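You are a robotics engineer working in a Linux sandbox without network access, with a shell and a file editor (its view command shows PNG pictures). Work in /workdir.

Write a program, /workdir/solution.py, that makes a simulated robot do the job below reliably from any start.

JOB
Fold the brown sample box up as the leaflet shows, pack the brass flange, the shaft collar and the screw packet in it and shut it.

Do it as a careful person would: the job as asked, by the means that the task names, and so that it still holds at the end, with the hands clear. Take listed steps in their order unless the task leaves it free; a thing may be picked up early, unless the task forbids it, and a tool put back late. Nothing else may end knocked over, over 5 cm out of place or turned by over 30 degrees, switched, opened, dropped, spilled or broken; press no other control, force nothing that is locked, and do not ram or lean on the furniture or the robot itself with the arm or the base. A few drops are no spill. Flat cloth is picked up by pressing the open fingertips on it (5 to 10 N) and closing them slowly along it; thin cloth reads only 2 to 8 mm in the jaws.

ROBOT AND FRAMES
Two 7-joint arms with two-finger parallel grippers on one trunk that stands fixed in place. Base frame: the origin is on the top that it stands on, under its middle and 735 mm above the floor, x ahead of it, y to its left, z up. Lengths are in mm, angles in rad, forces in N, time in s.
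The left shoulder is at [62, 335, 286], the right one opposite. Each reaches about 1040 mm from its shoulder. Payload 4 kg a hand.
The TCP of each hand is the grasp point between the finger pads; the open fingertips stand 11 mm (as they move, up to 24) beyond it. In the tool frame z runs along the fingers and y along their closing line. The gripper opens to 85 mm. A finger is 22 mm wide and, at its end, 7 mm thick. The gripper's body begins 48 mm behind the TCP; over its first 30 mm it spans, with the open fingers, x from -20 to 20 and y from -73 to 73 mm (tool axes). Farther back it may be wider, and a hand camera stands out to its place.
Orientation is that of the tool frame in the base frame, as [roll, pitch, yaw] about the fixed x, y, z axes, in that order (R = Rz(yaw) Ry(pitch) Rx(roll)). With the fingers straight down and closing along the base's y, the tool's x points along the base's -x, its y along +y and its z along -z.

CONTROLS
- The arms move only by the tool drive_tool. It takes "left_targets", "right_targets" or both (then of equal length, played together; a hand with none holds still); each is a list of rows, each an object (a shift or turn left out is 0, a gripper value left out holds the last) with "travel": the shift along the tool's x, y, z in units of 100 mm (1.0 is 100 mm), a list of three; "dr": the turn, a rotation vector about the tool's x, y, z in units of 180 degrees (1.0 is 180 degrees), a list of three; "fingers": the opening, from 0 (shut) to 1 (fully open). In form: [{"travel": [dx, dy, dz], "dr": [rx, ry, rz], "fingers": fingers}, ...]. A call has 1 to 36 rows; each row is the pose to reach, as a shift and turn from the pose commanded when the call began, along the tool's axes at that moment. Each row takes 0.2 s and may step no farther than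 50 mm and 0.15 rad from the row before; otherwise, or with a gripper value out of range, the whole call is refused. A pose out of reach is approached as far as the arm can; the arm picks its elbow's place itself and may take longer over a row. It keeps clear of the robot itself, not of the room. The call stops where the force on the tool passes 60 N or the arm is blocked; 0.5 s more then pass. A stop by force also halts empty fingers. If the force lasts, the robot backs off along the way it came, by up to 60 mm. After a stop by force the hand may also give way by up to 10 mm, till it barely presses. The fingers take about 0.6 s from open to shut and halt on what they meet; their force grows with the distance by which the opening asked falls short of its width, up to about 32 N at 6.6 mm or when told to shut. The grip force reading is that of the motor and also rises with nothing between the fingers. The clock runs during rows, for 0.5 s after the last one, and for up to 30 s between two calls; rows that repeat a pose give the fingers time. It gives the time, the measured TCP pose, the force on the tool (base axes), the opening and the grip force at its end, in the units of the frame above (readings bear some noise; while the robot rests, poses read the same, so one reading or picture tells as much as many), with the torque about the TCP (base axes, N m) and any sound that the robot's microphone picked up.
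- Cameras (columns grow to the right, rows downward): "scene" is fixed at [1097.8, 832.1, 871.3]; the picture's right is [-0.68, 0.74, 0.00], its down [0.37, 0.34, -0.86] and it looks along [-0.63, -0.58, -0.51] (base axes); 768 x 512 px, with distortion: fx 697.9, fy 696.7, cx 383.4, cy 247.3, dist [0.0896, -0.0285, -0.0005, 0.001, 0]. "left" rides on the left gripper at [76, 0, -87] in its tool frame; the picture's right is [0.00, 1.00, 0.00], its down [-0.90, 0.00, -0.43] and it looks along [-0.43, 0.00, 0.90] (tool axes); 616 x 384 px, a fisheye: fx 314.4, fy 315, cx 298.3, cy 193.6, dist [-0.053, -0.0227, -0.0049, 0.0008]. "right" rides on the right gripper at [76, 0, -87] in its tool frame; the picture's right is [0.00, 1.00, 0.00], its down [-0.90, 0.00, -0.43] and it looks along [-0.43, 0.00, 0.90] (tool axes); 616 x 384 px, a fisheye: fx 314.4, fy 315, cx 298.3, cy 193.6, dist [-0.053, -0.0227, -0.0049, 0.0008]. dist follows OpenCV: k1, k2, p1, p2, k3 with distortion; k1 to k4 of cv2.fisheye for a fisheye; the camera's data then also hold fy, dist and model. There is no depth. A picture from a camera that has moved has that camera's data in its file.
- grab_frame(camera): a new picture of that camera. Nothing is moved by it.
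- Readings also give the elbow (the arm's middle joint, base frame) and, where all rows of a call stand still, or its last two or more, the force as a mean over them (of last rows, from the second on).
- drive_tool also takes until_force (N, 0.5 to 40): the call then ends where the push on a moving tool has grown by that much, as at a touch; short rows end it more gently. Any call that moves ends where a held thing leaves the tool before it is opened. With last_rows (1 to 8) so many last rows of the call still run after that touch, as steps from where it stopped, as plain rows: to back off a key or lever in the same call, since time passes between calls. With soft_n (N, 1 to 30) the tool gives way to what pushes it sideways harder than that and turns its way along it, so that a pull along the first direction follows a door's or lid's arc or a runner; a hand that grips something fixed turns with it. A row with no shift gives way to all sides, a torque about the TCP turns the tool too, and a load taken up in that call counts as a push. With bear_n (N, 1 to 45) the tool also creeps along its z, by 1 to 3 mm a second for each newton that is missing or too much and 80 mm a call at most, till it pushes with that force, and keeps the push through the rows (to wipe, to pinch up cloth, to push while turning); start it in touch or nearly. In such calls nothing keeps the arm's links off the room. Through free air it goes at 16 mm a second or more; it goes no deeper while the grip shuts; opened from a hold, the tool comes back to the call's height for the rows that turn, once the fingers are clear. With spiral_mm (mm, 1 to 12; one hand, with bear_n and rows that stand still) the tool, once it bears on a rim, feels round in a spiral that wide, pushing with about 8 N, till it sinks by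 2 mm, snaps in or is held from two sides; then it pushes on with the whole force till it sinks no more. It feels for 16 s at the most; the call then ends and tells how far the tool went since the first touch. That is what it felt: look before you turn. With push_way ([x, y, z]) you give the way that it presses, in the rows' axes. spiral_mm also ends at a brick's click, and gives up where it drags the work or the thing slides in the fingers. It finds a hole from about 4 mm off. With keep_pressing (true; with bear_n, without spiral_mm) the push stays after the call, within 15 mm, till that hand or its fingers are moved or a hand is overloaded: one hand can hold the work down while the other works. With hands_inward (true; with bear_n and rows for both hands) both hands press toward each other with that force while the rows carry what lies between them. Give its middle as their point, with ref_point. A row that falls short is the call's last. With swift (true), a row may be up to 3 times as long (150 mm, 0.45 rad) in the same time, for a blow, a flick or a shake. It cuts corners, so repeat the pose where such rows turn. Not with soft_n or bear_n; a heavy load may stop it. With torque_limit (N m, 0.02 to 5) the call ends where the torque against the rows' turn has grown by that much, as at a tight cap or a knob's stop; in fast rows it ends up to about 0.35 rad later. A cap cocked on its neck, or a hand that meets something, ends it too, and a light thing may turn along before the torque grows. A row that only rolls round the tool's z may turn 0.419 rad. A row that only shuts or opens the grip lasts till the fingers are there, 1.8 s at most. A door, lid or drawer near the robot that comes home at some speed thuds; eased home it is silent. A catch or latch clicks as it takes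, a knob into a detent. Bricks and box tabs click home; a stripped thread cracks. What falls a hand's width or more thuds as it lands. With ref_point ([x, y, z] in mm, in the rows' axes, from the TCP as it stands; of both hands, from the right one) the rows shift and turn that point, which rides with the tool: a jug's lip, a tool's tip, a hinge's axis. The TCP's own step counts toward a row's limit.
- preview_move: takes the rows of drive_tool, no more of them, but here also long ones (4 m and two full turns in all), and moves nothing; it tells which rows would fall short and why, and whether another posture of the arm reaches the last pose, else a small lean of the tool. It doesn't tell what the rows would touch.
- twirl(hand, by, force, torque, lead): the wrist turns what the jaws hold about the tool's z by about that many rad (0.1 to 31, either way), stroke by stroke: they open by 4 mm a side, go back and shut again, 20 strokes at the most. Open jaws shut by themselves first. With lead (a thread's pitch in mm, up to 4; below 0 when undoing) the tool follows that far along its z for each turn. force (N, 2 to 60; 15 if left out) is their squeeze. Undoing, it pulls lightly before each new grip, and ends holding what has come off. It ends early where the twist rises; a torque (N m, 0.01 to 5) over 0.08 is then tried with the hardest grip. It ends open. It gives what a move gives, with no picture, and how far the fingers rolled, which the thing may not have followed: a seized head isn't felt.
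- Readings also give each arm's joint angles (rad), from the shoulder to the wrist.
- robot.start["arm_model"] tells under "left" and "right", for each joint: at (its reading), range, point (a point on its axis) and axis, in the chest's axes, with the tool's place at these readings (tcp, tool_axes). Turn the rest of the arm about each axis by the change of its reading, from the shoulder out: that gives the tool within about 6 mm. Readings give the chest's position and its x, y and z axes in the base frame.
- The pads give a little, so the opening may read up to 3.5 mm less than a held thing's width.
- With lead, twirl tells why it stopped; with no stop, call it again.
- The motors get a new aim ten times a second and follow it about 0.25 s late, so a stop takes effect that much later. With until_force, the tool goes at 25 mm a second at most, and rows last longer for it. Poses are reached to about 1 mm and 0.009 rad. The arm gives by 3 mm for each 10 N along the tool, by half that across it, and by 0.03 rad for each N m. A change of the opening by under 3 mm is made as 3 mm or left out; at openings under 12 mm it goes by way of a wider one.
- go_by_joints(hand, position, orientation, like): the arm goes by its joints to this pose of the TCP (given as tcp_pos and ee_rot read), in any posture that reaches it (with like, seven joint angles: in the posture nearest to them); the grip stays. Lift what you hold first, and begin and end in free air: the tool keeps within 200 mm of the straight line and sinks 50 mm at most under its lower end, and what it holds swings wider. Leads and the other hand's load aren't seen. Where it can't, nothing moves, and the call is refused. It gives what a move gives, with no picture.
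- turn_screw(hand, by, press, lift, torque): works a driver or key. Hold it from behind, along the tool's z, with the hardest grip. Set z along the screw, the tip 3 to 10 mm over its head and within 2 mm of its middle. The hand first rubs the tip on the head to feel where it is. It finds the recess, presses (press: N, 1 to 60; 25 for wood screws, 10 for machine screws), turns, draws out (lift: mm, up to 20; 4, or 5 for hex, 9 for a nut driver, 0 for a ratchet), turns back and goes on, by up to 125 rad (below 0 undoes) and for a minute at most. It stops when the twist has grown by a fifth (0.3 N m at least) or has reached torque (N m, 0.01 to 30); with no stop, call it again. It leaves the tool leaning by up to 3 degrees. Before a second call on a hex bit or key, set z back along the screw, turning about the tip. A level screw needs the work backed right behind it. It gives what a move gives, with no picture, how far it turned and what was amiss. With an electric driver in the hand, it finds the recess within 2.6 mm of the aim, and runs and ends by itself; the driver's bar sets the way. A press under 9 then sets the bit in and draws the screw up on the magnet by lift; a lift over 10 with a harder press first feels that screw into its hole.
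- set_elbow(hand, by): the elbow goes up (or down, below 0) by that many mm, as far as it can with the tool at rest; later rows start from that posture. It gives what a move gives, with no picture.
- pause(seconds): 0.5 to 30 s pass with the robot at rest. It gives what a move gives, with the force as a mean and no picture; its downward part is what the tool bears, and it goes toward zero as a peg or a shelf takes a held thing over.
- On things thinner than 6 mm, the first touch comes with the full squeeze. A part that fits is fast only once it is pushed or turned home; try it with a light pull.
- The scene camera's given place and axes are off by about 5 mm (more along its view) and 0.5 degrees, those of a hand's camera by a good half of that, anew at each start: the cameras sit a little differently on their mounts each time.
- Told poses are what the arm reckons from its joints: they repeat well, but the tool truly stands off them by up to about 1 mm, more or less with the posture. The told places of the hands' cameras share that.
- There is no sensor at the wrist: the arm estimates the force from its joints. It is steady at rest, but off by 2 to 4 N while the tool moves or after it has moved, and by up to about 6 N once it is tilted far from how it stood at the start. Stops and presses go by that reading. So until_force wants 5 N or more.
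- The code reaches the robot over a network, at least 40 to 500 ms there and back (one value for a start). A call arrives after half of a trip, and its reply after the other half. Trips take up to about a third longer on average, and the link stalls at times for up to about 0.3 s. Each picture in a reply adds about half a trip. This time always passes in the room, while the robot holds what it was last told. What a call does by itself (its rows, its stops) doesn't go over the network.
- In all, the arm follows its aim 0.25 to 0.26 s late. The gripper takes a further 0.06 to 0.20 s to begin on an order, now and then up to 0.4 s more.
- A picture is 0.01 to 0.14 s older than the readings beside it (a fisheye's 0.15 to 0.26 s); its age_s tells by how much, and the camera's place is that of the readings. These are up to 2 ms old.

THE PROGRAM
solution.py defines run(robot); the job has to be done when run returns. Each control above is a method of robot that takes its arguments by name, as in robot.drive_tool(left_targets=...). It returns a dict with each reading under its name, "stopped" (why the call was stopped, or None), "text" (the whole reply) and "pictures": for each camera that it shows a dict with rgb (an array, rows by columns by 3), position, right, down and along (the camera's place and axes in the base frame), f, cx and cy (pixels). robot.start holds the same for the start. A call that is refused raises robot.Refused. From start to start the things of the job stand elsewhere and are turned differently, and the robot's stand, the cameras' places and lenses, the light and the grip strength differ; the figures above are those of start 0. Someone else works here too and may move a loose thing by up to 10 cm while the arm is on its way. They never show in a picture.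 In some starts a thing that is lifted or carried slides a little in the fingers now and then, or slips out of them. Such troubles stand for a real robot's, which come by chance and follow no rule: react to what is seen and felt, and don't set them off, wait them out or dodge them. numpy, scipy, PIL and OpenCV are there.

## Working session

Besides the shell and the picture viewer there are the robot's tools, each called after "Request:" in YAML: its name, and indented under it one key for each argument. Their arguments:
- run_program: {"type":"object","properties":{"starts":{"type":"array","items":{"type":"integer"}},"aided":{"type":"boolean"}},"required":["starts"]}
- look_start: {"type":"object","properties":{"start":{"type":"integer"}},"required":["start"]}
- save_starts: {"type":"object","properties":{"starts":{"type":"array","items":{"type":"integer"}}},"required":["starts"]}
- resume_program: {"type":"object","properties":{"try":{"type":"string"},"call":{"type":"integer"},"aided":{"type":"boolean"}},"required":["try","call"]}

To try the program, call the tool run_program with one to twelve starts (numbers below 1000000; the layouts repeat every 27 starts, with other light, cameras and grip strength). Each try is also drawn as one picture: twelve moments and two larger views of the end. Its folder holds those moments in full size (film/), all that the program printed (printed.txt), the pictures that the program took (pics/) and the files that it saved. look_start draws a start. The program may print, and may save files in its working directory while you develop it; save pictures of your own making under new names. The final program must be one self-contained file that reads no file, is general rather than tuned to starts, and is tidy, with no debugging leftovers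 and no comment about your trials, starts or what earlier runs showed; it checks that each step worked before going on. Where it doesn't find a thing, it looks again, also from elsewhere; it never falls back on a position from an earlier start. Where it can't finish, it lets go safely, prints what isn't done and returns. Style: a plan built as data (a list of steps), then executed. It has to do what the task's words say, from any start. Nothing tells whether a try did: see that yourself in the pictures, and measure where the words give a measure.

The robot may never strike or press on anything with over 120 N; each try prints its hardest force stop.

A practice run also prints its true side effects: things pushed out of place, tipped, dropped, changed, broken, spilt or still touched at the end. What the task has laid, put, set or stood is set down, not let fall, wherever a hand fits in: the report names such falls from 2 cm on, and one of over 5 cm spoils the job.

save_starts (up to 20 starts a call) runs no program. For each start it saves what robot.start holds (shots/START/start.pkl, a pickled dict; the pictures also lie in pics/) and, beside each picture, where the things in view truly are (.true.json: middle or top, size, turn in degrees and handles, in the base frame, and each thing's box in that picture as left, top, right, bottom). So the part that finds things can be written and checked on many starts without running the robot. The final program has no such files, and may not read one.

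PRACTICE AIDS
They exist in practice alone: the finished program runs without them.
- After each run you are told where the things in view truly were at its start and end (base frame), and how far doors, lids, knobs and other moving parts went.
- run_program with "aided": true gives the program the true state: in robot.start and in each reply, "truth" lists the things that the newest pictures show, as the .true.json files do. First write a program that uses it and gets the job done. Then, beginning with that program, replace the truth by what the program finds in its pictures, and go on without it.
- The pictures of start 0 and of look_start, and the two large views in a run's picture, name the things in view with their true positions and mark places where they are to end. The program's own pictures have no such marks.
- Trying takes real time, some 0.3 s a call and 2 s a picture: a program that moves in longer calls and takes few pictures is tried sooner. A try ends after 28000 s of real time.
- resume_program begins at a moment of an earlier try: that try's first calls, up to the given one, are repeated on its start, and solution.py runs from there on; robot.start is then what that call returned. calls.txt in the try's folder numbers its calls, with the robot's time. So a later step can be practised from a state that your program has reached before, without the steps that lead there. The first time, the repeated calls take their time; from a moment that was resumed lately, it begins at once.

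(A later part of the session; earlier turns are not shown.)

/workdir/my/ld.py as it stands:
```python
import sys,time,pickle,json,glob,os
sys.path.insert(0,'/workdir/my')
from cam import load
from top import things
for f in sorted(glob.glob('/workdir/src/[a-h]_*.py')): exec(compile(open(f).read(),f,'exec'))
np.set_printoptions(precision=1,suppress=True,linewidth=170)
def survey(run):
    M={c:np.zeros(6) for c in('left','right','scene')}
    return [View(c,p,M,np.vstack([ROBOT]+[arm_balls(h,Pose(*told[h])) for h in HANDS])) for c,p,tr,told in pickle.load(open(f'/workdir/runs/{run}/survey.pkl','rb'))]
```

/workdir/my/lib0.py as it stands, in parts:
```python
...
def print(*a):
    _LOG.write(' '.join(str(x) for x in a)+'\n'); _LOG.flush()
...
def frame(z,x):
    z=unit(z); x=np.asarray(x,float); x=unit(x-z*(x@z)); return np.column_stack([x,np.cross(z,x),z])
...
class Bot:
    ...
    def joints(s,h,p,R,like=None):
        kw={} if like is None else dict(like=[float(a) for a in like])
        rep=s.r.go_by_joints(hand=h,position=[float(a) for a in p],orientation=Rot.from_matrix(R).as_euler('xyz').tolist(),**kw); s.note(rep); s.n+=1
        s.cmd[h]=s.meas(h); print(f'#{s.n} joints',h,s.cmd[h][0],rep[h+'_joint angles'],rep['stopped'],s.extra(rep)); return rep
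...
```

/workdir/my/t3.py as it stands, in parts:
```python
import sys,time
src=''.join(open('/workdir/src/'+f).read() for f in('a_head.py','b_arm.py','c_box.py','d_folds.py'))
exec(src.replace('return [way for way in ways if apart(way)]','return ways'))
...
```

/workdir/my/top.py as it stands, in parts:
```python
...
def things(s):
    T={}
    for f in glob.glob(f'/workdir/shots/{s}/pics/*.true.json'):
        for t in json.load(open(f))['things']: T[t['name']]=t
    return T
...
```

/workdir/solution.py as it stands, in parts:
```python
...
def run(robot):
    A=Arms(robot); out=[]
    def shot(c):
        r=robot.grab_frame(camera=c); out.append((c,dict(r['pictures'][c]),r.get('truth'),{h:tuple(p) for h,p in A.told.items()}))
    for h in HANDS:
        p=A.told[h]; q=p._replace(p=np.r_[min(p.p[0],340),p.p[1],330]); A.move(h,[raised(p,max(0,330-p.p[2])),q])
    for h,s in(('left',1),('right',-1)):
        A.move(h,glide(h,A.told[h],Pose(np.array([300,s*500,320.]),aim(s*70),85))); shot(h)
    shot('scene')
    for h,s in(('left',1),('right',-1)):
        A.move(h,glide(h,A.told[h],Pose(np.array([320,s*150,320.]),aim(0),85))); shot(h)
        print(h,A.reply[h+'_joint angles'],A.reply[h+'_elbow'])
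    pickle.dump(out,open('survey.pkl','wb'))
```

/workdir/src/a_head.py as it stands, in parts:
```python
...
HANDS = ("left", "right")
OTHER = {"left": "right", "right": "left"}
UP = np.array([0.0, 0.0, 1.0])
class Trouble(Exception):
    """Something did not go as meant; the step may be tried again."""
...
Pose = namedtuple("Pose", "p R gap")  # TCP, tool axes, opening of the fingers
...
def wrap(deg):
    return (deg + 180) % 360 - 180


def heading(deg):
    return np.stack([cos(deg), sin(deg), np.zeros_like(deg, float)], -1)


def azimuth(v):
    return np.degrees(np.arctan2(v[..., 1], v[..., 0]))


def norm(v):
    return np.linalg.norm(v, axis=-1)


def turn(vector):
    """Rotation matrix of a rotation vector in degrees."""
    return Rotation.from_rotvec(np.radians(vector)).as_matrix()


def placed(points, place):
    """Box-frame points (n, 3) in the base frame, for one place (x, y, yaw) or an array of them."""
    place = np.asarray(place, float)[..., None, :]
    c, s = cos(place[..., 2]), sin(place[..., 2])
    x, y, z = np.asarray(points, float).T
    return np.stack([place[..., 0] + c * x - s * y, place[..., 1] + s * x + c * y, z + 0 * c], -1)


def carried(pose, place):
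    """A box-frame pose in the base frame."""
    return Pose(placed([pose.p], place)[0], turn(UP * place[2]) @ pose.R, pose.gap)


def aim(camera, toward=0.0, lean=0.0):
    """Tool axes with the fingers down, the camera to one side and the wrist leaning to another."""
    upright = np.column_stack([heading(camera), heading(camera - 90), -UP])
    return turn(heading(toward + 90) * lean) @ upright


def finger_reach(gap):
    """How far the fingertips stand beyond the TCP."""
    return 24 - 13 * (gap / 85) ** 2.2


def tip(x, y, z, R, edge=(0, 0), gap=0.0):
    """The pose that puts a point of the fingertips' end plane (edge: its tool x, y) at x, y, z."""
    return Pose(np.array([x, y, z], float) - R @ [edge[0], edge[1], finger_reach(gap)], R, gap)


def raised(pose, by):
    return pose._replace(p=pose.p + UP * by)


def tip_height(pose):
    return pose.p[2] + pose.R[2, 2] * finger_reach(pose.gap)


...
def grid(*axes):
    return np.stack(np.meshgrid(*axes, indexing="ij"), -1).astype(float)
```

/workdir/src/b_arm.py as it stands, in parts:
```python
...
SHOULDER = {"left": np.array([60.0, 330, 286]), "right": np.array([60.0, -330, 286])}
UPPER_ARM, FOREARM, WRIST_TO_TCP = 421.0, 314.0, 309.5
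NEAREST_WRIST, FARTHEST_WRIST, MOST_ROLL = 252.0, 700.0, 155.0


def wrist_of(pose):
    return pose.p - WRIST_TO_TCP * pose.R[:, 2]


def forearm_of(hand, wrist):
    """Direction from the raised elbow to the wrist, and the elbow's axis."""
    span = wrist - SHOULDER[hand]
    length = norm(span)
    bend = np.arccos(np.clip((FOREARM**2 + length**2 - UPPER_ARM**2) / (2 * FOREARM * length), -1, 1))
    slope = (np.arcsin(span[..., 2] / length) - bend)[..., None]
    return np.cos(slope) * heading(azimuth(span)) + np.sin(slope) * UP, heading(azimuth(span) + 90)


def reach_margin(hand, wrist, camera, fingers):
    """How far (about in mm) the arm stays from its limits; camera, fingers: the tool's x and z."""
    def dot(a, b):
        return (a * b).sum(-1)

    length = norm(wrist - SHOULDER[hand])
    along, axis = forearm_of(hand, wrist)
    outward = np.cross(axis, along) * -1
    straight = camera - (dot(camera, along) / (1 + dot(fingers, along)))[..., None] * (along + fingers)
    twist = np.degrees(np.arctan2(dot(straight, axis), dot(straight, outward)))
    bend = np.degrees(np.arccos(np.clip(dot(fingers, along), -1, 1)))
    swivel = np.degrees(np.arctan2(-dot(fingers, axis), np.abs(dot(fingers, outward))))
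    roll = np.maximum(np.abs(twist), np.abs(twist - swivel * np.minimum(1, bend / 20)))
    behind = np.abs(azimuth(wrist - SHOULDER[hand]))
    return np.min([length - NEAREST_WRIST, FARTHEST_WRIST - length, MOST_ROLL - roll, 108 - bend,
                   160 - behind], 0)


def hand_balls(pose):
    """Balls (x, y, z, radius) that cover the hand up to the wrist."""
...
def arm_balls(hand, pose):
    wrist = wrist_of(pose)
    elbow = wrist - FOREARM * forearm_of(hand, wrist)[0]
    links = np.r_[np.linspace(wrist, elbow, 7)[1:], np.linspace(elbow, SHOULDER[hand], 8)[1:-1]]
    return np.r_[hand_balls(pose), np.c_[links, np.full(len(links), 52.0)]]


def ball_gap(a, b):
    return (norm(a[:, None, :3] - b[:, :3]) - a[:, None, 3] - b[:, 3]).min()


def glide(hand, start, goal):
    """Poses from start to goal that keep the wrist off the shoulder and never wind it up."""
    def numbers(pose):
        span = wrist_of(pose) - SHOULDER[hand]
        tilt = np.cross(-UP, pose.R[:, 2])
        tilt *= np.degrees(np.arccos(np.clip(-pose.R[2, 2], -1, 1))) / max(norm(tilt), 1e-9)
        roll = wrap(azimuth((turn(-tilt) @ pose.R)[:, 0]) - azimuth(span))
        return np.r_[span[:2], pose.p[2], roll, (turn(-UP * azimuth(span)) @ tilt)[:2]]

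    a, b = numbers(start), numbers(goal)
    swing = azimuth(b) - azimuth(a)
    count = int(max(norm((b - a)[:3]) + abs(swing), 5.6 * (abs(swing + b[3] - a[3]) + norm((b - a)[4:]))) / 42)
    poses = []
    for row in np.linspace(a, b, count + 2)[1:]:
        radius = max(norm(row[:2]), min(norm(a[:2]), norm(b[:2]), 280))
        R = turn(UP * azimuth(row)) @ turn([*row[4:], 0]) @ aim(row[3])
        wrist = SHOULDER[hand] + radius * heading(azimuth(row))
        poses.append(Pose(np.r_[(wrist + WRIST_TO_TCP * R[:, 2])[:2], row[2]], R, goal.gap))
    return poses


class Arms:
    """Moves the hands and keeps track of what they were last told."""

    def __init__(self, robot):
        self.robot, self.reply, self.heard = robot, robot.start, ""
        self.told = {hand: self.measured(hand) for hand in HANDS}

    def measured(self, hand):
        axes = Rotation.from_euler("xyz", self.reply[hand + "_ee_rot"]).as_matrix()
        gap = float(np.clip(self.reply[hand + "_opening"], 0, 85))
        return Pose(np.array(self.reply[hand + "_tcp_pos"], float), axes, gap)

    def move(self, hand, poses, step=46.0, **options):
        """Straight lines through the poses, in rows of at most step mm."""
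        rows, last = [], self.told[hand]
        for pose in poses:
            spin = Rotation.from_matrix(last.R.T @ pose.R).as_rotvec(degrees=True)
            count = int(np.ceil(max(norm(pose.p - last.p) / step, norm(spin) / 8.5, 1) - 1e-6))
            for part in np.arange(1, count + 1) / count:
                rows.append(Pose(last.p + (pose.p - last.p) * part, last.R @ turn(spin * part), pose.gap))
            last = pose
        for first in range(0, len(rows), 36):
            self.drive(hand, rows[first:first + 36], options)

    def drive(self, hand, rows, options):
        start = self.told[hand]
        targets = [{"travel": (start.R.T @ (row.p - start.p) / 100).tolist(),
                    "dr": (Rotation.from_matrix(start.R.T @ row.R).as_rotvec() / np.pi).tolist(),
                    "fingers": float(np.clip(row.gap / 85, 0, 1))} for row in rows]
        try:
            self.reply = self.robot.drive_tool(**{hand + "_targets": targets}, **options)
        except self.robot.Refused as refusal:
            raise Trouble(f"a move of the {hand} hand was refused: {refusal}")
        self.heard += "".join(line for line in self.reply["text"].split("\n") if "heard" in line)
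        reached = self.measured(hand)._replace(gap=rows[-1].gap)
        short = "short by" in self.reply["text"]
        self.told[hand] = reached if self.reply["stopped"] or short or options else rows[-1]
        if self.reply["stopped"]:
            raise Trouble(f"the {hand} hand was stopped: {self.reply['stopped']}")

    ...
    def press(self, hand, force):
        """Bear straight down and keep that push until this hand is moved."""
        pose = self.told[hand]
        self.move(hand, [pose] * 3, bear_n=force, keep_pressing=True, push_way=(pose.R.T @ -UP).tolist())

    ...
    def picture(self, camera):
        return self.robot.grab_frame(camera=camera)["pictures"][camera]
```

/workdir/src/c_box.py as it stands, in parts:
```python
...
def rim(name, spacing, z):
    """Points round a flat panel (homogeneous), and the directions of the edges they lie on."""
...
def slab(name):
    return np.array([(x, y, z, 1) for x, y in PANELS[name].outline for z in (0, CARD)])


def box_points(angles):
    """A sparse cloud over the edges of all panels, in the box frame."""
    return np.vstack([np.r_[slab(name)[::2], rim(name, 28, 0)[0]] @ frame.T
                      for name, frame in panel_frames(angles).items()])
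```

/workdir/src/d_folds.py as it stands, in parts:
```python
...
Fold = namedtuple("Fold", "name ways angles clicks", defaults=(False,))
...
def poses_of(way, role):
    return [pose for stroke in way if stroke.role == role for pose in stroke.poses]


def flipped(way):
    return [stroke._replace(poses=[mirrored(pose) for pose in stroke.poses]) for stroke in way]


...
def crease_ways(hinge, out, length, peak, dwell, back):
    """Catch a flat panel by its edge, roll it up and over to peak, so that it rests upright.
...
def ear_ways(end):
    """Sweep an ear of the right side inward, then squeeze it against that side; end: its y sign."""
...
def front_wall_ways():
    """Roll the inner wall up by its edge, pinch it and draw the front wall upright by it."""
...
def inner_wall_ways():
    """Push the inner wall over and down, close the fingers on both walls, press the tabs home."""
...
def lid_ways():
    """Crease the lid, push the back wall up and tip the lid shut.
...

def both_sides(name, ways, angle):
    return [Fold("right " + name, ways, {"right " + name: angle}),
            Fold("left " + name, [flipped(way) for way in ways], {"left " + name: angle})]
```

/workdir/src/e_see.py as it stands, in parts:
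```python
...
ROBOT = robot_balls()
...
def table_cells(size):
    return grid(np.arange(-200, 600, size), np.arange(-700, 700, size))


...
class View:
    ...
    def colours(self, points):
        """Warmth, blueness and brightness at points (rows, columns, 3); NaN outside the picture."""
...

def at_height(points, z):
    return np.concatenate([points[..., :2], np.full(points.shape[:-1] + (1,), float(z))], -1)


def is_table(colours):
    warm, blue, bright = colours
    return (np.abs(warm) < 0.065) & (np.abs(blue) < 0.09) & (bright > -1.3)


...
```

```bash
cd /workdir/src; python - <<'E'
s=open('b_arm.py').read()
s=s.replace('''def reach_margin(hand''','''def least_radius(wrist_height):
    """How far out a wrist this high must be for the upper arm to lean forward."""
    under_elbow = SHOULDER["left"][2] + UPPER_ARM - 3 - wrist_height
    return 46 + np.sqrt(np.maximum(FOREARM**2 - under_elbow**2, 0))


def reach_margin(hand''')
s=s.replace('''    behind = np.abs(azimuth(wrist - SHOULDER[hand]))
    return np.min([length - NEAREST_WRIST, FARTHEST_WRIST - length, MOST_ROLL - roll, 108 - bend,
                   160 - behind], 0)''','''    return np.min([length - NEAREST_WRIST, FARTHEST_WRIST - length, MOST_ROLL - roll, 108 - bend,
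                   160 - np.abs(azimuth(span)), norm(span[..., :2]) - least_radius(wrist[..., 2]) + 15], 0)''')
s=s.replace('''    length = norm(wrist - SHOULDER[hand])
    along, axis = forearm_of(hand, wrist)
    outward = np.cross(axis, along) * -1
''','''    span = wrist - SHOULDER[hand]
    length = norm(span)
    along, axis = forearm_of(hand, wrist)
    outward = np.cross(along, axis)
''')
s=s.replace('''        radius = max(norm(row[:2]), min(norm(a[:2]), norm(b[:2]), 280))
        R = turn(UP * azimuth(row)) @ turn([*row[4:], 0]) @ aim(row[3])
''','''        R = turn(UP * azimuth(row)) @ turn([*row[4:], 0]) @ aim(row[3])
        radius = max(norm(row[:2]), min(norm(a[:2]), norm(b[:2]), 280),
                     least_radius(row[2] - WRIST_TO_TCP * R[2, 2]))
''').replace('''for row in np.linspace(a, b, count + 2)[1:]:''','''for row in np.linspace(a, b, count + 2)[1:-1]:''').replace('''R, goal.gap))
    return poses
''','''R, goal.gap))
    return poses + [goal]


def upright(hand, bearing, z, roll, radius=0):
    """A pose with open fingers pointing down, at this bearing from the shoulder."""
    radius = max(radius, least_radius(z + WRIST_TO_TCP))
    return Pose(at_height(SHOULDER[hand] + radius * heading(bearing), z), aim(bearing + roll), 85.0)


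def bearing_of(hand, pose):
    return azimuth(wrist_of(pose) - SHOULDER[hand])


def roll_of(hand, pose):
    return wrap(azimuth(pose.R[:, 0]) - bearing_of(hand, pose))
''')
s=s[:s.index('class Arms:')].rstrip()+'\n'
open('b_arm.py','w').write(s)
s=open('e_see.py').read()
f='''def at_height(points, z):
    return np.concatenate([points[..., :2], np.full(points.shape[:-1] + (1,), float(z))], -1)


'''
s=s.replace(f,''); open('e_see.py','w').write(s)
s=open('a_head.py').read()
s=s.replace('def carried(',f+'def carried('); open('a_head.py','w').write(s)
E
cat > f_room.py <<'E'


# ---------------------------------------------------------------------------------- the room

CELL = 5
FARTHEST, TALLEST = 500.0, 275.0  # no hand goes farther ahead; no thing on the table is taller


def disc(diameter):
    return cv2.getStructuringElement(cv2.MORPH_ELLIPSE, (diameter // CELL | 1,) * 2)


def distance_to(mask):
    """Distance from each cell to the masked ones, below 0 within them."""
    if not mask.any():
        return np.full(mask.shape, 999.0)
    return (ndimage.distance_transform_edt(mask == 0) - ndimage.distance_transform_edt(mask)) * CELL


class Room:
    """The table, the robot's fixed parts and whatever stands tall, as maps of distances."""

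    def __init__(self):
        self.cells = at_height(table_cells(CELL), 0)
        self.heights = np.arange(0, 500, CELL, dtype="f4")
        self.table = self.tall = np.full(self.cells.shape[:2], 999.0)
        self.field = (FARTHEST - self.cells[..., :1] + 0 * self.heights).astype("f4")
        for *centre, radius in ROBOT:
            level = (norm(self.cells[..., :2] - centre[:2])[..., None]**2).astype("f4")
            np.minimum(self.field, np.sqrt(level + (self.heights - centre[2])**2) - radius, out=self.field)

    def learn(self, views, blank):
        """Map the table round the flat blank. What hides much of it from every side stands tall."""
        bare = self.mask(box_points({}), [blank])
        bare = cv2.morphologyEx(bare, cv2.MORPH_CLOSE, disc(130))
        for view in views:
            bare |= cv2.morphologyEx(is_table(view.colours(self.cells)).astype("u1"), cv2.MORPH_OPEN, disc(25))
        labels = ndimage.label(bare)[0]
        top = np.argwhere(labels == self.read(labels, placed([(0, 0, 0)], blank)))
        table = cv2.fillConvexPoly(np.zeros_like(bare), cv2.convexHull(top[:, ::-1].astype("i4")), 1)
        hidden = (bare == 0) & (table > 0) & (self.field[..., 0] > 25)
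        self.table = -distance_to(table)
        self.tall = distance_to(cv2.morphologyEx(hidden.astype("u1"), cv2.MORPH_OPEN, disc(90)))
        beside, above = self.tall[..., None].astype("f4"), self.heights - TALLEST
        self.field = np.minimum(self.field, np.maximum(beside, above))
        self.tall = np.minimum(self.tall, FARTHEST - self.cells[..., 0])

    def index(self, points, shape):
        corner = self.cells[0, 0]
        return tuple(np.clip(((points[..., k] - corner[k]) / CELL + 0.5).astype(int), 0, size - 1)
                     for k, size in enumerate(shape))

    def read(self, chart, points):
        return chart[self.index(points, chart.shape)]

    def mask(self, points, places):
        """The cells that these box-frame points cover at any of the places."""
        mask = np.zeros(self.cells.shape[:2], "u1")
        mask[self.index(placed(points, places), mask.shape)] = 1
        return mask

    def margin(self, hand, poses, places):
        """For each place: the least leeway of the hand at these poses, in reach and in the room."""
        frames = thinned(np.array([np.r_[wrist_of(p), 150 * p.R[:, 0], 150 * p.R[:, 2]] for p in poses]), 16)
        balls = thinned(np.vstack([hand_balls(pose) for pose in poses]), 10)
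        turns = places * (0, 0, 1)
        margin = reach_margin(hand, placed(frames[:, :3], places), placed(frames[:, 3:6] / 150, turns),
                              placed(frames[:, 6:] / 150, turns)).min(1)
        live = margin > -20
        gaps = self.read(self.field, placed(balls[:, :3], places[live])) - balls[:, 3]
        margin[live] = np.minimum(margin[live], gaps.min(1))
        return margin


def thinned(rows, spacing):
    return rows[np.unique((rows / spacing).round(), axis=0, return_index=True)[1]]


# ------------------------------------------------------------------------------------ moving

class Arms:
    """Moves the hands and keeps track of what they were last told."""

    def __init__(self, robot, room):
        self.robot, self.room, self.reply, self.heard = robot, room, robot.start, ""
        self.told = {hand: self.measured(hand) for hand in HANDS}
        self.things = np.array([(0, 0, -999.0, 0)])  # balls over the box and the items
        self.load = {hand: np.zeros((0, 4)) for hand in HANDS}  # balls over what it holds, tool frame

    def measured(self, hand):
        axes = Rotation.from_euler("xyz", self.reply[hand + "_ee_rot"]).as_matrix()
        gap = float(np.clip(self.reply[hand + "_opening"], 0, 85))
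        return Pose(np.array(self.reply[hand + "_tcp_pos"], float), axes, gap)

    def call(self, control, **arguments):
        try:
            self.reply = getattr(self.robot, control)(**arguments)
        except self.robot.Refused as refusal:
            raise Trouble(f"{control} was refused: {refusal}")
        self.heard += "".join(line for line in self.reply["text"].split("\n") if "heard" in line)

    def move(self, hand, poses, step=46.0, **options):
        """Straight lines through the poses, in rows of at most step mm."""
        rows, last = [], self.told[hand]
        for pose in poses:
            spin = Rotation.from_matrix(last.R.T @ pose.R).as_rotvec(degrees=True)
            count = int(np.ceil(max(norm(pose.p - last.p) / step, norm(spin) / 8.5, 1) - 1e-6))
            for part in np.arange(1, count + 1) / count:
                rows.append(Pose(last.p + (pose.p - last.p) * part, last.R @ turn(spin * part), pose.gap))
            last = pose
        for first in range(0, len(rows), 36):
            self.drive(hand, rows[first:first + 36], options)

    def drive(self, hand, rows, options):
        start = self.told[hand]
        targets = [{"travel": (start.R.T @ (row.p - start.p) / 100).tolist(),
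                    "dr": (Rotation.from_matrix(start.R.T @ row.R).as_rotvec() / np.pi).tolist(),
                    "fingers": float(np.clip(row.gap / 85, 0, 1))} for row in rows]
        self.call("drive_tool", **{hand + "_targets": targets}, **options)
        reached = self.measured(hand)._replace(gap=rows[-1].gap)
        short = "short by" in self.reply["text"]
        self.told[hand] = reached if self.reply["stopped"] or short or "bear_n" in options else rows[-1]
        if self.reply["stopped"]:
            raise Trouble(f"the {hand} hand was stopped: {self.reply['stopped']}")

    def grip(self, hand, gap):
        self.move(hand, [self.told[hand]._replace(gap=gap)])
        return self.reply[hand + "_opening"]

    def press(self, hand, force):
        """Bear straight down and keep that push until this hand is moved."""
        pose = self.told[hand]
        self.move(hand, [pose] * 3, bear_n=force, keep_pressing=True, push_way=(pose.R.T @ -UP).tolist())

    def wait(self, seconds):
        self.call("pause", seconds=seconds)

    def picture(self, camera):
        return self.robot.grab_frame(camera=camera)["pictures"][camera]

    def balls(self, hand, pose=None):
        pose = pose or self.told[hand]
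        load = self.load[hand]
        return np.r_[arm_balls(hand, pose), np.c_[pose.p + load[:, :3] @ pose.R.T, load[:, 3]]]

    def leeway(self, hand, poses):
        """Least distances along the poses: from the arm's limits, the room, the things, the other arm."""
        balls = np.vstack([self.balls(hand, pose) for pose in poses])
        frames = np.array([(wrist_of(pose), pose.R[:, 0], pose.R[:, 2]) for pose in poses])
        low = balls[balls[:, 2] <= max(balls[:, 2].min(), self.things[:, 2].max() + 60)]
        off_base = balls[norm(balls[:, :2] - SHOULDER[hand][:2]) > 130 * (balls[:, 3] == LINK)]
        return np.array([reach_margin(hand, *frames.swapaxes(0, 1)).min(),
                         (self.room.read(self.room.field, off_base) - off_base[:, 3]).min(),
                         ball_gap(low, self.things), ball_gap(balls, self.balls(OTHER[hand]))])

    def route(self, hand, goal):
        """The shortest of some routes to goal that is as clear as its ends are, or None."""
        start = self.told[hand]
        at_start, at_goal = self.leeway(hand, [start]), self.leeway(hand, [goal])
        if at_goal[3] < -5:
            return None
        needed = np.min([at_start, at_goal, (6, 12, 10, 20)], 0) - 2

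        def detours(pose, other):
            shifts = [UP * 50, UP * 110] + [heading(a) * r for a in range(0, 360, 45) for r in (60, 130)]
            bearing, radius = bearing_of(hand, pose), norm((wrist_of(pose) - SHOULDER[hand])[:2])
            poses = [pose._replace(p=pose.p + shift) for shift in shifts]
            poses += [upright(hand, bearing, z, roll_of(hand, end), radius)
                      for z in (max(pose.p[2], 130), OVERHEAD) for end in (pose, other)]
            poses = [via._replace(gap=goal.gap) for via in poses]
            return [pose] + [via for via in poses if (self.leeway(hand, glide(hand, pose, via)) >= needed).all()]

        def length(vias):
            return norm(np.diff([pose.p for pose in (start, *vias, goal)], axis=0)).sum()

        direct = glide(hand, start, goal)
        if (self.leeway(hand, direct) >= needed).all():
            return direct
        for first, last in sorted(product(detours(start, goal), detours(goal, start)), key=length):
            middle = glide(hand, first, last)
            if (self.leeway(hand, middle) >= needed).all():
                return glide(hand, start, first) + middle + glide(hand, last, goal)
        return None

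    def travel(self, hand, goal):
        """Through free air to goal. The other hand steps aside if it is in the way."""
        self.make_room(hand, [goal], 0)
        route = self.route(hand, goal)
        if not route:
            self.make_room(hand, glide(hand, self.told[hand], goal), 120)
            route = self.route(hand, goal)
        if not route:
            raise Trouble(f"no free way for the {hand} hand")
        self.move(hand, route)
        self.raise_elbow(hand)

    def make_room(self, hand, poses, gap):
        """Take the other hand to its own side if it is nearer than gap to these poses of this one."""
        other, busy = OTHER[hand], np.vstack([self.balls(hand, pose) for pose in poses])
        if ball_gap(busy, self.balls(other)) >= gap:
            return
        roll = np.clip(roll_of(other, self.told[other]), -90, 90)
        for z, bearing in product((150, OVERHEAD), (0, 20, 40)):
            rest = upright(other, bearing * SIDE[other], z, roll, 290)
            if self.leeway(other, [rest]).min() > 10 and ball_gap(busy, self.balls(other, rest)) > 30:
                route = self.route(other, rest)
                if route:
                    return self.move(other, route)

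    def raise_elbow(self, hand):
        wrist = wrist_of(self.told[hand])
        if norm(wrist - FOREARM * forearm_of(hand, wrist)[0] - self.reply[hand + "_elbow"]) > 50:
            self.call("set_elbow", hand=hand, by=300)

    def unfold(self, hand):
        """From the start posture to the one that all strokes assume: elbow up and leaning forward."""
        pose = self.told[hand]
        self.move(hand, [raised(pose, max(0, OVERHEAD - pose.p[2]))])
        self.travel(hand, upright(hand, bearing_of(hand, pose), OVERHEAD, roll_of(hand, pose)))
        self.travel(hand, upright(hand, 35 * SIDE[hand], OVERHEAD, 35 * SIDE[hand]))
        joints = self.reply[hand + "_joint angles"]
        if joints[1] < 0 or abs(joints[2]) > 0.6:
            bearing = np.radians(35 * SIDE[hand])
            self.call("go_by_joints", hand=hand, position=self.reply[hand + "_tcp_pos"],
                      orientation=self.reply[hand + "_ee_rot"], like=[-bearing, 0.1, 0, 1.7, 0, 1.3, -bearing])
            self.told[hand] = self.measured(hand)
E
python - <<'E'
s=open('/workdir/src/b_arm.py').read()
s=s.replace('UPPER_ARM, FOREARM, WRIST_TO_TCP = 421.0, 314.0, 309.5','UPPER_ARM, FOREARM, WRIST_TO_TCP, LINK = 421.0, 314.0, 309.5, 52.0').replace('np.full(len(links), 52.0)','np.full(len(links), LINK)')
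s=s.replace('MOST_ROLL = 252.0, 700.0, 155.0','MOST_ROLL = 252.0, 700.0, 155.0\nOVERHEAD = 320.0  # a hand this high passes over everything on the table')
open('/workdir/src/b_arm.py','w').write(s)
s=open('/workdir/src/a_head.py').read()
s=s.replace('UP = np','SIDE = {"left": 1, "right": -1}\nUP = np');open('/workdir/src/a_head.py','w').write(s)
E
cat > s1.py <<'E'
import pickle
def run(robot):
    A=Arms(robot,Room()); out=[]
    def shot(c):
        r=robot.grab_frame(camera=c); out.append((c,dict(r['pictures'][c]),r.get('truth'),{h:tuple(p) for h,p in A.told.items()}))
    def J(h): print(h,np.round(A.reply[h+'_joint angles'],2).tolist(),np.round(A.measured(h).p-A.told[h].p,1))
    for h in sorted(HANDS,key=lambda h:abs(A.told[h].p[1])):
        A.unfold(h); shot(h); J(h)
    shot('scene')
    for h in HANDS:
        A.travel(h,upright(h,-30*SIDE[h],OVERHEAD,30*SIDE[h])); shot(h); J(h)
    pickle.dump(out,open('survey.pkl','wb'))
E
cat > /workdir/my/mk.sh <<'E'
cd /workdir/src; cat [a-h]_*.py $1 > ../solution.py
E
sh ../my/mk.sh s1.py; cd ..; python -c "
import time;exec(open('solution.py').read());t=time.time();r=Room();print(time.time()-t)"
```

```text
1.7028682231903076
```

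Request:
run_program:
  starts: [23,26,2,12]
  aided: true

```text
start 23: the program crashed; ended at 42 s after 13 calls; force stops 0; side effects: none; picture: runs/047_start23/film.png
truly, at the start (base frame, mm): brown sample box middle [211.0, -60.0, 2.0], turned 77.0 degrees; brass flange middle [200.0, -281.0, 9.0], turned -177.0 degrees; brown sample box inside top [210.0, -60.0, 3.0], turned 77.0 degrees; shaft collar middle [158.0, -194.0, 9.0], turned -60.0 degrees; screw packet middle [114.0, 215.0, 9.0], turned 27.0 degrees; brown sample box left front ear middle [273.0, -176.0, 2.0], turned to -0.0 degrees (shut 90.0, open 0.0); brown sample box right front ear middle [318.0, 16.0, 2.0], turned to -0.0 degrees (shut 90.0, open 0.0); brown sample box inner wall middle [343.0, -91.0, 2.0], turned to -0.0 degrees (shut 90.0, open 0.0); brown sample box wall top middle [318.0, -85.0, 2.0], turned to -0.0 degrees (shut 90.0, open 0.0); brown sample box left side middle [188.0, -157.0, 2.0], turned to -0.0 degrees (shut 90.0, open 0.0); brown sample box front wall middle [293.0, -79.0, 2.0], turned to -0.0 degrees (shut 90.0, open 0.0)
truly, at the end (base frame, mm): brown sample box middle [211.0, -60.0, 2.0], turned 77.0 degrees; brass flange middle [200.0, -281.0, 9.0], turned -177.0 degrees; brown sample box inside top [210.0, -60.0, 3.0], turned 77.0 degrees; shaft collar middle [158.0, -194.0, 9.0], turned -60.0 degrees; screw packet middle [114.0, 215.0, 9.0], turned 27.0 degrees; brown sample box left front ear middle [273.0, -176.0, 2.0], turned to -0.0 degrees (shut 90.0, open 0.0); folded blue t-shirt middle [168.0, 814.0, 29.0], turned 91.0 degrees
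truly, parts that move: brown sample box left front ear turns from 90 (shut) to 0 (open) degrees: -0 at the start, -0 to -0 on the way, -0 at the end; brown sample box right front ear turns from 90 (shut) to 0 (open) degrees: -0 at the start, -0 to -0 on the way, -0 at the end; brown sample box inner wall turns from 90 (shut) to 0 (open) degrees: -0 at the start, -0 to -0 on the way, -0 at the end; brown sample box wall top turns from 90 (shut) to 0 (open) degrees: -0 at the start, -0 to -0 on the way, -0 at the end; brown sample box left side turns from 90 (shut) to 0 (open) degrees: -0 at the start, -0 to -0 on the way, -0 at the end; brown sample box front wall turns from 90 (shut) to 0 (open) degrees: -0 at the start, -0 to -0 on the way, -0 at the end; brown sample box right side turns from 90 (shut) to 0 (open) degrees: -0 at the start, -0 to -0 on the way, -0 at the end; brown sample box right back ear turns from 90 (shut) to 0 (open) degrees: 0 at the start, 0 to 0 on the way, 0 at the end
left [-0.22, 0.1, 0.45, 1.72, -0.05, 1.33, -0.54] [-0.7 -0.2 -0.1]
right [0.71, 0.18, 1.22, 1.73, -0.18, 1.35, -1.75] [0. 0. 0.]
Traceback (most recent call last):
  File "solution.py", line 953, in run
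    A.travel(h,upright(h,-30*SIDE[h],OVERHEAD,30*SIDE[h])); shot(h); J(h)
    ~~~~~~~~^^^^^^^^^^^^^^^^^^^^^^^^^^^^^^^^^^^^^^^^^^^^^^
  File "solution.py", line 909, in travel
    raise Trouble(f"no free way for the {hand} hand")
<run_path>.Trouble: no free way for the left hand

start 26: the program crashed; ended at 27 s after 12 calls; force stops 0; side effects: none; picture: runs/047_start26/film.png
truly, at the start (base frame, mm): brown sample box middle [168.0, -1.0, 2.0], turned -108.0 degrees; brass flange middle [12.0, 110.0, 9.0], turned 101.0 degrees; brown sample box inside top [169.0, -1.0, 3.0], turned -108.0 degrees; shaft collar middle [89.0, 166.0, 9.0], turned 82.0 degrees; screw packet middle [134.0, -212.0, 9.0], turned 90.0 degrees; brown sample box lid flap middle [393.0, -75.0, 2.0], turned to 0.0 degrees (shut 90.0, open 0.0); brown sample box lid middle [323.0, -52.0, 2.0], turned to -0.0 degrees (shut 90.0, open 0.0); brown sample box right lid wing middle [297.0, -137.0, 2.0], turned to 0.0 degrees (shut 90.0, open 0.0); brown sample box left lid wing middle [353.0, 31.0, 2.0], turned to 0.0 degrees (shut 90.0, open 0.0); brown sample box back wall middle [248.0, -27.0, 2.0], turned to -0.0 degrees (shut 90.0, open 0.0); brown sample box right back ear middle [216.0, -121.0, 2.0], turned to 0.0 degrees (shut 90.0, open 0.0); leaflet middle [403.0, -424.0, 133.0], turned -94.0 degrees; brown sample box left back ear middle [278.0, 67.0, 2.0], turned to 0.0 degrees (shut 90.0, open 0.0); brown sample box left side middle [199.0, 93.0, 2.0], turned to -0.0 degrees (shut 90.0, open 0.0); brown sample box right side middle [137.0, -95.0, 2.0], turned to -0.0 degrees (shut 90.0, open 0.0)
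truly, at the end (base frame, mm): brown sample box middle [168.0, -1.0, 2.0], turned -108.0 degrees; brass flange middle [12.0, 110.0, 9.0], turned 101.0 degrees; brown sample box inside top [169.0, -1.0, 3.0], turned -108.0 degrees; shaft collar middle [89.0, 166.0, 9.0], turned 82.0 degrees; screw packet middle [134.0, -212.0, 9.0], turned 90.0 degrees; leaflet middle [403.0, -424.0, 133.0], turned -94.0 degrees
truly, parts that move: brown sample box lid flap turns from 90 (shut) to 0 (open) degrees: 0 at the start, 0 to 0 on the way, 0 at the end; brown sample box lid turns from 90 (shut) to 0 (open) degrees: -0 at the start, -0 to -0 on the way, -0 at the end; brown sample box right lid wing turns from 90 (shut) to 0 (open) degrees: 0 at the start, 0 to 0 on the way, 0 at the end; brown sample box left lid wing turns from 90 (shut) to 0 (open) degrees: 0 at the start, 0 to 0 on the way, 0 at the end; brown sample box back wall turns from 90 (shut) to 0 (open) degrees: -0 at the start, -0 to -0 on the way, -0 at the end; brown sample box right back ear turns from 90 (shut) to 0 (open) degrees: 0 at the start, 0 to 0 on the way, 0 at the end; brown sample box left back ear turns from 90 (shut) to 0 (open) degrees: 0 at the start, 0 to 0 on the way, 0 at the end; brown sample box left side turns from 90 (shut) to 0 (open) degrees: -0 at the start, -0 to -0 on the way, -0 at the end
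right [-0.46, 0.11, 0.18, 1.71, -0.02, 1.33, -0.58] [-0.3 -0.1 -0.4]
left [-0.6, 0.11, 0.01, 1.7, 0.0, 1.33, -0.61] [-0.1  0.2 -0.1]
Traceback (most recent call last):
  File "solution.py", line 953, in run
    A.travel(h,upright(h,-30*SIDE[h],OVERHEAD,30*SIDE[h])); shot(h); J(h)
    ~~~~~~~~^^^^^^^^^^^^^^^^^^^^^^^^^^^^^^^^^^^^^^^^^^^^^^
  File "solution.py", line 909, in travel
    raise Trouble(f"no free way for the {hand} hand")
<run_path>.Trouble: no free way for the left hand

start 2: the program crashed; ended at 20 s after 11 calls; force stops 0; side effects: none; picture: runs/047_start2/film.png
truly, at the start (base frame, mm): brown sample box middle [140.0, 100.0, 2.0], turned -108.0 degrees; brass flange middle [140.0, 266.0, 9.0], turned -169.0 degrees; brown sample box inside top [141.0, 99.0, 3.0], turned -108.0 degrees; shaft collar middle [258.0, 243.0, 9.0], turned 76.0 degrees; screw packet middle [27.0, -156.0, 9.0], turned 79.0 degrees; brown sample box lid flap middle [366.0, 26.0, 2.0], turned to 0.0 degrees (shut 90.0, open 0.0); brown sample box lid middle [295.0, 49.0, 2.0], turned to -0.0 degrees (shut 90.0, open 0.0); brown sample box right lid wing middle [270.0, -36.0, 2.0], turned to 0.0 degrees (shut 90.0, open 0.0); brown sample box left lid wing middle [325.0, 133.0, 2.0], turned to 0.0 degrees (shut 90.0, open 0.0); brown sample box back wall middle [220.0, 74.0, 2.0], turned to -0.0 degrees (shut 90.0, open 0.0); brown sample box right back ear middle [189.0, -20.0, 2.0], turned to 0.0 degrees (shut 90.0, open 0.0); brown sample box left back ear middle [250.0, 168.0, 2.0], turned to 0.0 degrees (shut 90.0, open 0.0); brown sample box right side middle [109.0, 6.0, 2.0], turned to -0.0 degrees (shut 90.0, open 0.0); brown sample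 box left side middle [170.0, 194.0, 2.0], turned to -0.0 degrees (shut 90.0, open 0.0); leaflet middle [364.0, -336.0, 133.0], turned -98.0 degrees
truly, at the end (base frame, mm): brown sample box middle [140.0, 100.0, 2.0], turned -108.0 degrees; brass flange middle [140.0, 266.0, 9.0], turned -169.0 degrees; brown sample box inside top [141.0, 99.0, 3.0], turned -108.0 degrees; shaft collar middle [258.0, 243.0, 9.0], turned 76.0 degrees; screw packet middle [27.0, -156.0, 9.0], turned 79.0 degrees; leaflet middle [364.0, -336.0, 133.0], turned -98.0 degrees
truly, parts that move: brown sample box lid flap turns from 90 (shut) to 0 (open) degrees: 0 at the start, 0 to 0 on the way, 0 at the end; brown sample box lid turns from 90 (shut) to 0 (open) degrees: -0 at the start, -0 to -0 on the way, -0 at the end; brown sample box right lid wing turns from 90 (shut) to 0 (open) degrees: 0 at the start, 0 to 0 on the way, 0 at the end; brown sample box left lid wing turns from 90 (shut) to 0 (open) degrees: 0 at the start, 0 to 0 on the way, 0 at the end; brown sample box back wall turns from 90 (shut) to 0 (open) degrees: -0 at the start, -0 to -0 on the way, -0 at the end; brown sample box right back ear turns from 90 (shut) to 0 (open) degrees: 0 at the start, 0 to 0 on the way, 0 at the end; brown sample box left back ear turns from 90 (shut) to 0 (open) degrees: 0 at the start, 0 to 0 on the way, 0 at the end; brown sample box right side turns from 90 (shut) to 0 (open) degrees: -0 at the start, -0 to -0 on the way, -0 at the end
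right [0.27, 0.15, 1.04, 1.72, -0.13, 1.35, -0.44] [0. 0. 0.]
left [-0.34, 0.11, 0.31, 1.71, -0.04, 1.34, -0.56] [-0.1  0.7 -0.2]
Traceback (most recent call last):
  File "solution.py", line 953, in run
    A.travel(h,upright(h,-30*SIDE[h],OVERHEAD,30*SIDE[h])); shot(h); J(h)
    ~~~~~~~~^^^^^^^^^^^^^^^^^^^^^^^^^^^^^^^^^^^^^^^^^^^^^^
  File "solution.py", line 909, in travel
    raise Trouble(f"no free way for the {hand} hand")
<run_path>.Trouble: no free way for the left hand

start 12: the program crashed; ended at 25 s after 12 calls; force stops 0; side effects: none; picture: runs/047_start12/film.png
truly, at the start (base frame, mm): brown sample box middle [57.0, -186.0, 2.0], turned -88.0 degrees; brass flange middle [186.0, -14.0, 9.0], turned 20.0 degrees; brown sample box inside top [58.0, -186.0, 3.0], turned -88.0 degrees; shaft collar middle [81.0, -37.0, 9.0], turned -78.0 degrees; screw packet middle [23.0, -464.0, 9.0], turned -78.0 degrees; leaflet middle [319.0, -558.0, 133.0], turned -78.0 degrees; brown sample box lid flap middle [294.0, -178.0, 2.0], turned to 0.0 degrees (shut 90.0, open 0.0); brown sample box left lid wing middle [219.0, -92.0, 2.0], turned to 0.0 degrees (shut 90.0, open 0.0); brown sample box lid middle [220.0, -180.0, 2.0], turned to -0.0 degrees (shut 90.0, open 0.0); brown sample box left back ear middle [137.0, -84.0, 2.0], turned to 0.0 degrees (shut 90.0, open 0.0); brown sample box right lid wing middle [226.0, -269.0, 2.0], turned to 0.0 degrees (shut 90.0, open 0.0); brown sample box back wall middle [141.0, -183.0, 2.0], turned to -0.0 degrees (shut 90.0, open 0.0); brown sample box right back ear middle [144.0, -282.0, 2.0], turned to 0.0 degrees (shut 90.0, open 0.0); brown sample box left side middle [53.0, -87.0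, 2.0], turned to -0.0 degrees (shut 90.0, open 0.0)
truly, at the end (base frame, mm): brown sample box middle [57.0, -186.0, 2.0], turned -88.0 degrees; brass flange middle [186.0, -14.0, 9.0], turned 20.0 degrees; brown sample box inside top [58.0, -186.0, 3.0], turned -88.0 degrees; shaft collar middle [81.0, -37.0, 9.0], turned -78.0 degrees; screw packet middle [23.0, -464.0, 9.0], turned -78.0 degrees; leaflet middle [319.0, -558.0, 133.0], turned -78.0 degrees; brown sample box right lid wing middle [226.0, -269.0, 2.0], turned to 0.0 degrees (shut 90.0, open 0.0)
truly, parts that move: brown sample box lid flap turns from 90 (shut) to 0 (open) degrees: 0 at the start, 0 to 0 on the way, 0 at the end; brown sample box left lid wing turns from 90 (shut) to 0 (open) degrees: 0 at the start, 0 to 0 on the way, 0 at the end; brown sample box lid turns from 90 (shut) to 0 (open) degrees: -0 at the start, -0 to -0 on the way, -0 at the end; brown sample box left back ear turns from 90 (shut) to 0 (open) degrees: 0 at the start, 0 to 0 on the way, 0 at the end; brown sample box right lid wing turns from 90 (shut) to 0 (open) degrees: 0 at the start, 0 to 0 on the way, 0 at the end; brown sample box back wall turns from 90 (shut) to 0 (open) degrees: -0 at the start, -0 to -0 on the way, -0 at the end; brown sample box right back ear turns from 90 (shut) to 0 (open) degrees: 0 at the start, 0 to 0 on the way, 0 at the end; brown sample box left side turns from 90 (shut) to 0 (open) degrees: -0 at the start, -0 to -0 on the way, -0 at the end
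left [-0.62, 0.11, -0.0, 1.7, -0.0, 1.32, -0.6] [0. 0. 0.]
right [-0.6, 0.11, 0.02, 1.7, -0.0, 1.34, -0.61] [ 0.1 -0.1 -0.4]
Traceback (most recent call last):
  File "solution.py", line 953, in run
    A.travel(h,upright(h,-30*SIDE[h],OVERHEAD,30*SIDE[h])); shot(h); J(h)
    ~~~~~~~~^^^^^^^^^^^^^^^^^^^^^^^^^^^^^^^^^^^^^^^^^^^^^^
  File "solution.py", line 909, in travel
    raise Trouble(f"no free way for the {hand} hand")
<run_path>.Trouble: no free way for the left hand
```

```bash
cd /workdir/src; python - <<'E'
s=open('f_room.py').read()
s=s.replace('''            poses += [upright(hand, bearing, z, roll_of(hand, end), radius)
                      for z in (max(pose.p[2], 130), OVERHEAD) for end in (pose, other)]
''','''            poses += [upright(hand, bearing, z, roll, radius) for z in {max(pose.p[2], 130), OVERHEAD}
                      for roll in (roll_of(hand, pose), roll_of(hand, other), 90, -90)]
''')
s=s.replace('''        if joints[1] < 0 or abs(joints[2]) > 0.6:
            bearing = np.radians(35 * SIDE[hand])
''','''        if joints[1] < 0 or abs(joints[2]) > 0.3:
''').replace("like=[-bearing, 0.1, 0, 1.7, 0, 1.3, -bearing])","like=[-0.6, 0.1, 0, 1.7, 0, 1.3, -0.6])")
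open('f_room.py','w').write(s)
s=open('c_box.py').read()
s=s.replace('''def box_points(angles):
    """A sparse cloud over the edges of all panels, in the box frame."""
    return np.vstack([np.r_[slab(name)[::2], rim(name, 28, 0)[0]] @ frame.T''','''def box_points(angles, spacing=28):
    """A sparse cloud over the edges of all panels, in the box frame."""
    return np.vstack([np.r_[slab(name)[::2], rim(name, spacing, 0)[0]] @ frame.T''')
open('c_box.py','w').write(s)
E
cat > g_plan.py <<'E'


# ------------------------------------------------------------------- where the box should lie

LATTICE = grid(np.arange(40, 341, 20), np.arange(-220, 221, 20), np.arange(-180, 180, 10))
PLACES = LATTICE.reshape(-1, 3)
PINCH_COST = 500.0  # taking hold of the box counts as much as sliding it this far
Slide = namedtuple("Slide", "hand grip places")  # no grip: the flat blank is dragged


def apart(a, b):
    """How far two places differ, about in mm at the box's rim."""
    return np.hypot(norm((a - b)[..., :2]), 2.5 * wrap((a - b)[..., 2]))


def shortfall(margin):
    """The cost of a margin: none when it is ample, steep when it is nearly or quite used up."""
    return 5 * np.maximum(16 - margin, 0)**2 + 3000 * (margin < 0)


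def pinches(angles):
    """Box-frame poses that take an upright side wall between the fingers."""
    return [tip(76 * s, 0, 22, aim(camera)) for side, s in (("right side", 1), ("left side", -1))
            if angles.get(side) for camera in (90, -90)]


def way_margins(room, ways, places):
    """For each way, each hand as the working one and each place: the least leeway of both arms."""
    known, margins = {}, np.zeros((len(ways), 2, len(places)))

    def margin_of(hand, poses):
        key = hand, np.array([np.r_[pose.p, pose.R[:, 0]] for pose in poses]).tobytes()
        if key not in known:
            known[key] = room.margin(hand, poses, places)
        return known[key]

    def arm_line(hand, poses, where):
        wrists = placed(thinned(np.array([wrist_of(pose) for pose in poses]), 70), where)[..., :2]
        return np.concatenate([SHOULDER[hand][:2] + (wrists - SHOULDER[hand][:2]) * part
                               for part in (0.55, 0.7, 0.85)], 1), wrists

    for (i, way), (j, worker) in product(enumerate(ways), enumerate(HANDS)):
        roles = (worker, poses_of(way, "work")), (OTHER[worker], poses_of(way, "hold"))
        borne = [tip_of(stroke.poses[-1]) for stroke in way if stroke.press or stroke.dwell]
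        margin = np.min([margin_of(*role) for role in roles]
                        + [room.read(room.table, placed(borne, places)).min(1) - 5], 0)
        live = margin > -20
        (line_a, wrists_a), (line_b, wrists_b) = (arm_line(*role, places[live]) for role in roles)
        for a, b in (line_a, line_b), (line_a, wrists_b), (wrists_a, line_b):
            margin[live] = np.minimum(margin[live], norm(a[:, :, None] - b[:, None]).min((1, 2)) - 100)
        margins[i, j] = margin
    return margins


def box_margin(room, angles, places):
    """How well the box lies at each place: on the table, and clear of all that stands there."""
    points = thinned(box_points(angles), 15)
    standing = placed(np.r_[points[points[:, 2] > 8], [(0, 0, 30)]], places)
    weight = placed([(0, 0, 0), (0, 50, 0)], places)
    return np.min([room.read(room.field, standing).min(1), room.read(room.table, weight).min(1) - 45,
                   room.read(room.tall, placed(points, places)).min(1)], 0)


class Planner:
    """Finds the places for all folds that need the least sliding, working back from the last fold."""

    def __init__(self, room, folds):
        self.room, self.folds, self.grips, self.onward = room, folds, {}, {}
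        self.before = [{}]
        for fold in folds:
            self.before.append({**self.before[-1], **fold.angles})
        cost = np.zeros(len(PLACES))
        for k in reversed(range(len(folds))):
            cost = self.spread(k, cost + shortfall(self.fold_margins(k, PLACES).max((0, 1))))

    def fold_margins(self, k, places):
        old, new = self.before[k:k + 2]
        stages = [{name: old.get(name, 0) + (angle - old.get(name, 0)) * part for name, angle in new.items()}
                  for part in (0.3, 1)]
        lying = np.min([box_margin(self.room, angles, places) for angles in stages], 0)
        margins = np.tile(lying, (len(self.folds[k].ways), 2, 1))
        live = lying > -20
        margins[..., live] = np.minimum(way_margins(self.room, self.folds[k].ways, places[live]), lying[live])
        return margins

    def spread(self, k, cost):
        """The cost of each place, if the box may first be slid from there to a cheaper one."""
        count, angles = len(PLACES), self.before[k]
        grips = self.grips[k] = list(product(HANDS, pinches(angles))) or [(None, None)]
        under_robot = self.room.read(self.room.field, placed(thinned(box_points(angles), 25), PLACES)).min(1)
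        toll = 1 + shortfall(box_margin(self.room, angles, PLACES) + 6) / 100 + (under_robot < 0)
        nodes, goal = np.arange(count).reshape(LATTICE.shape[:3]), count * (len(grips) + 1)
        edges = [(np.full(count, goal), np.arange(count), cost + 1)]
        for layer, (hand, grip) in enumerate(grips, 1):
            margin = self.room.margin(hand, [grip._replace(gap=30)], PLACES) if grip else np.full(count, 99)
            free = np.flatnonzero(margin > 2)
            edges.append((free, free + layer * count, PINCH_COST / 2 + shortfall(margin[free]) / 4))
            for step in [step for step in product((-1, 0, 1), repeat=3) if step > (0, 0, 0)]:
                other = np.roll(nodes, step, (0, 1, 2)).ravel()[free]
                length = apart(PLACES[free], PLACES[other])
                ok = (margin[other] > 2) & (length < 40) & bool(grip or not step[2])
                price = length * np.maximum(toll[free], toll[other]) * (1 if grip else 5)
                edges.append((free[ok] + layer * count, other[ok] + layer * count, price[ok]))
        a, b, price = (np.concatenate(part) for part in zip(*edges))
        graph = sparse.csr_matrix((price, (a, b)), (goal + 1,) * 2)
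        total, self.onward[k] = dijkstra(graph, directed=False, indices=goal, return_predecessors=True)
        return total[:count]

    def slides(self, k, place):
        """The slides that take the box from place to where fold k is best made."""
        node, slides, last_layer = int(np.argmin(apart(PLACES, place))), [], 0
        while self.onward[k][node] >= 0:
            layer, spot = divmod(node, len(PLACES))
            if layer and not last_layer:
                slides.append(Slide(*self.grips[k][layer - 1], []))
            if layer:
                slides[-1].places.append(PLACES[spot])
            node, last_layer = self.onward[k][node], layer
        return slides

    def swept(self, first, place):
        """Distance of each table cell from all that the box will cover from this fold on."""
        mask = 0
        for k in range(first, len(self.folds)):
            places = [place] + [spot for slide in self.slides(k, place) for spot in slide.places]
            mask, place = mask | self.room.mask(box_points(self.before[k]), places), places[-1]
        return distance_to(mask)
E
python - <<'E'
s=open('/workdir/src/a_head.py').read()
s=s.replace('''def tip_height(pose):
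    return pose.p[2] + pose.R[2, 2] * finger_reach(pose.gap)''','''def tip_of(pose):
    return pose.p + pose.R[:, 2] * finger_reach(pose.gap)''');open('/workdir/src/a_head.py','w').write(s)
s=open('/workdir/src/d_folds.py').read()
s=s[:s.index('def both_sides')]+'''def both_sides(name, ways, angle):
    return [Fold("right " + name, ways, {"right " + name: angle}),
            Fold("left " + name, [flipped(way) for way in ways], {"left " + name: angle})]


FOLDS = [
    *both_sides("side", crease_ways((76.5, 0), 0, 44.5, 151, 30, 106), 87),
    *both_sides("front ear", ear_ways(-1), 89),
    *both_sides("back ear", ear_ways(1), 89),
    Fold("front wall", front_wall_ways(), {"front wall": 50, "wall top": 30, "inner wall": 1}),
    Fold("inner wall", inner_wall_ways(), {"front wall": 90, "wall top": 92, "inner wall": 88}, clicks=True),
    *both_sides("lid wing", crease_ways((72.5, 172), 0, 36.5, 171, 1, 117), 94),
    Fold("lid flap", crease_ways((0, 219.5), 90, 37.5, 140, 0, 100), {"lid flap": 77}),
    Fold("lid", lid_ways(), {"back wall": 87, "lid": 91, "lid flap": 88}),
]
'''
open('/workdir/src/d_folds.py','w').write(s)
E
cat > /workdir/my/t5.py <<'E'
exec(open('/workdir/my/ld.py').read())
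def fake_room(s,edge=None):
    T=things(s); r=Room(); X,Y=r.cells[...,0],r.cells[...,1]; B=T['brown sample box']['yaw']<0
    table=(X<(500 if B else edge or 300))&(X>(-120 if B else -260))&(Y>-600)&(Y<(400 if B else 560))
    tall=np.zeros_like(table)
    if B:
        L=T.get('leaflet',{'centre':[400,-350],'yaw':-90}); q=(r.cells-[*L['centre'][:2],0])@turn(UP*L['yaw']); tall=(abs(q[...,0])<210)&(abs(q[...,1])<97)
    r.table=-distance_to(table); r.tall=distance_to(tall)
    r.field=np.minimum(r.field,np.maximum(r.tall[...,None].astype('f4'),r.heights-TALLEST)); r.tall=np.minimum(r.tall,FARTHEST-X)
    return r
def show(P,place):
    for k,f in enumerate(P.folds):
        for sl in P.slides(k,place):
            place=sl.places[-1]; print('      slide',sl.hand,None if not sl.grip else sl.grip.p[0],len(sl.places),'->',place)
        m=P.fold_margins(k,place[None]); print('  ',f.name,'%.0f'%m.max(),end=';')
    print()
if __name__=='__main__':
  for s in map(int,sys.argv[1:]):
    t=time.time(); r=fake_room(s); P=Planner(r,FOLDS); b=things(s)['brown sample box']; place=np.array([*b['centre'][:2],b['yaw']])
    print(s,place,'%.0f s'%(time.time()-t)); show(P,place)
E
cd /workdir/my; python t5.py 20 2
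```

```text
20 [234.  -3.  85.] 41 s
   right side 20;      slide right 76.0 10 -> [220. -40. 170.]
   left side 20;   right front ear 10;   left front ear 35;   right back ear 25;   left back ear 26;   front wall 22;   inner wall 11;   right lid wing 34;   left lid wing 26;      slide right -76.0 7 -> [ 140. -160. -130.]
   lid flap 39;   lid 16;
2 [ 140.  100. -108.] 36 s
      slide None None 5 -> [ 220.   60. -110.]
   right side -13;      slide right 76.0 13 -> [240.  80.  10.]
   left side 21;   right front ear 21;   left front ear 29;   right back ear 19;      slide right -76.0 4 -> [200. 120.  40.]
   left back ear 33;   front wall 19;   inner wall 27;      slide right -76.0 13 -> [120. 100. -80.]
   right lid wing 18;   left lid wing 24;   lid flap 9;   lid 23;
```

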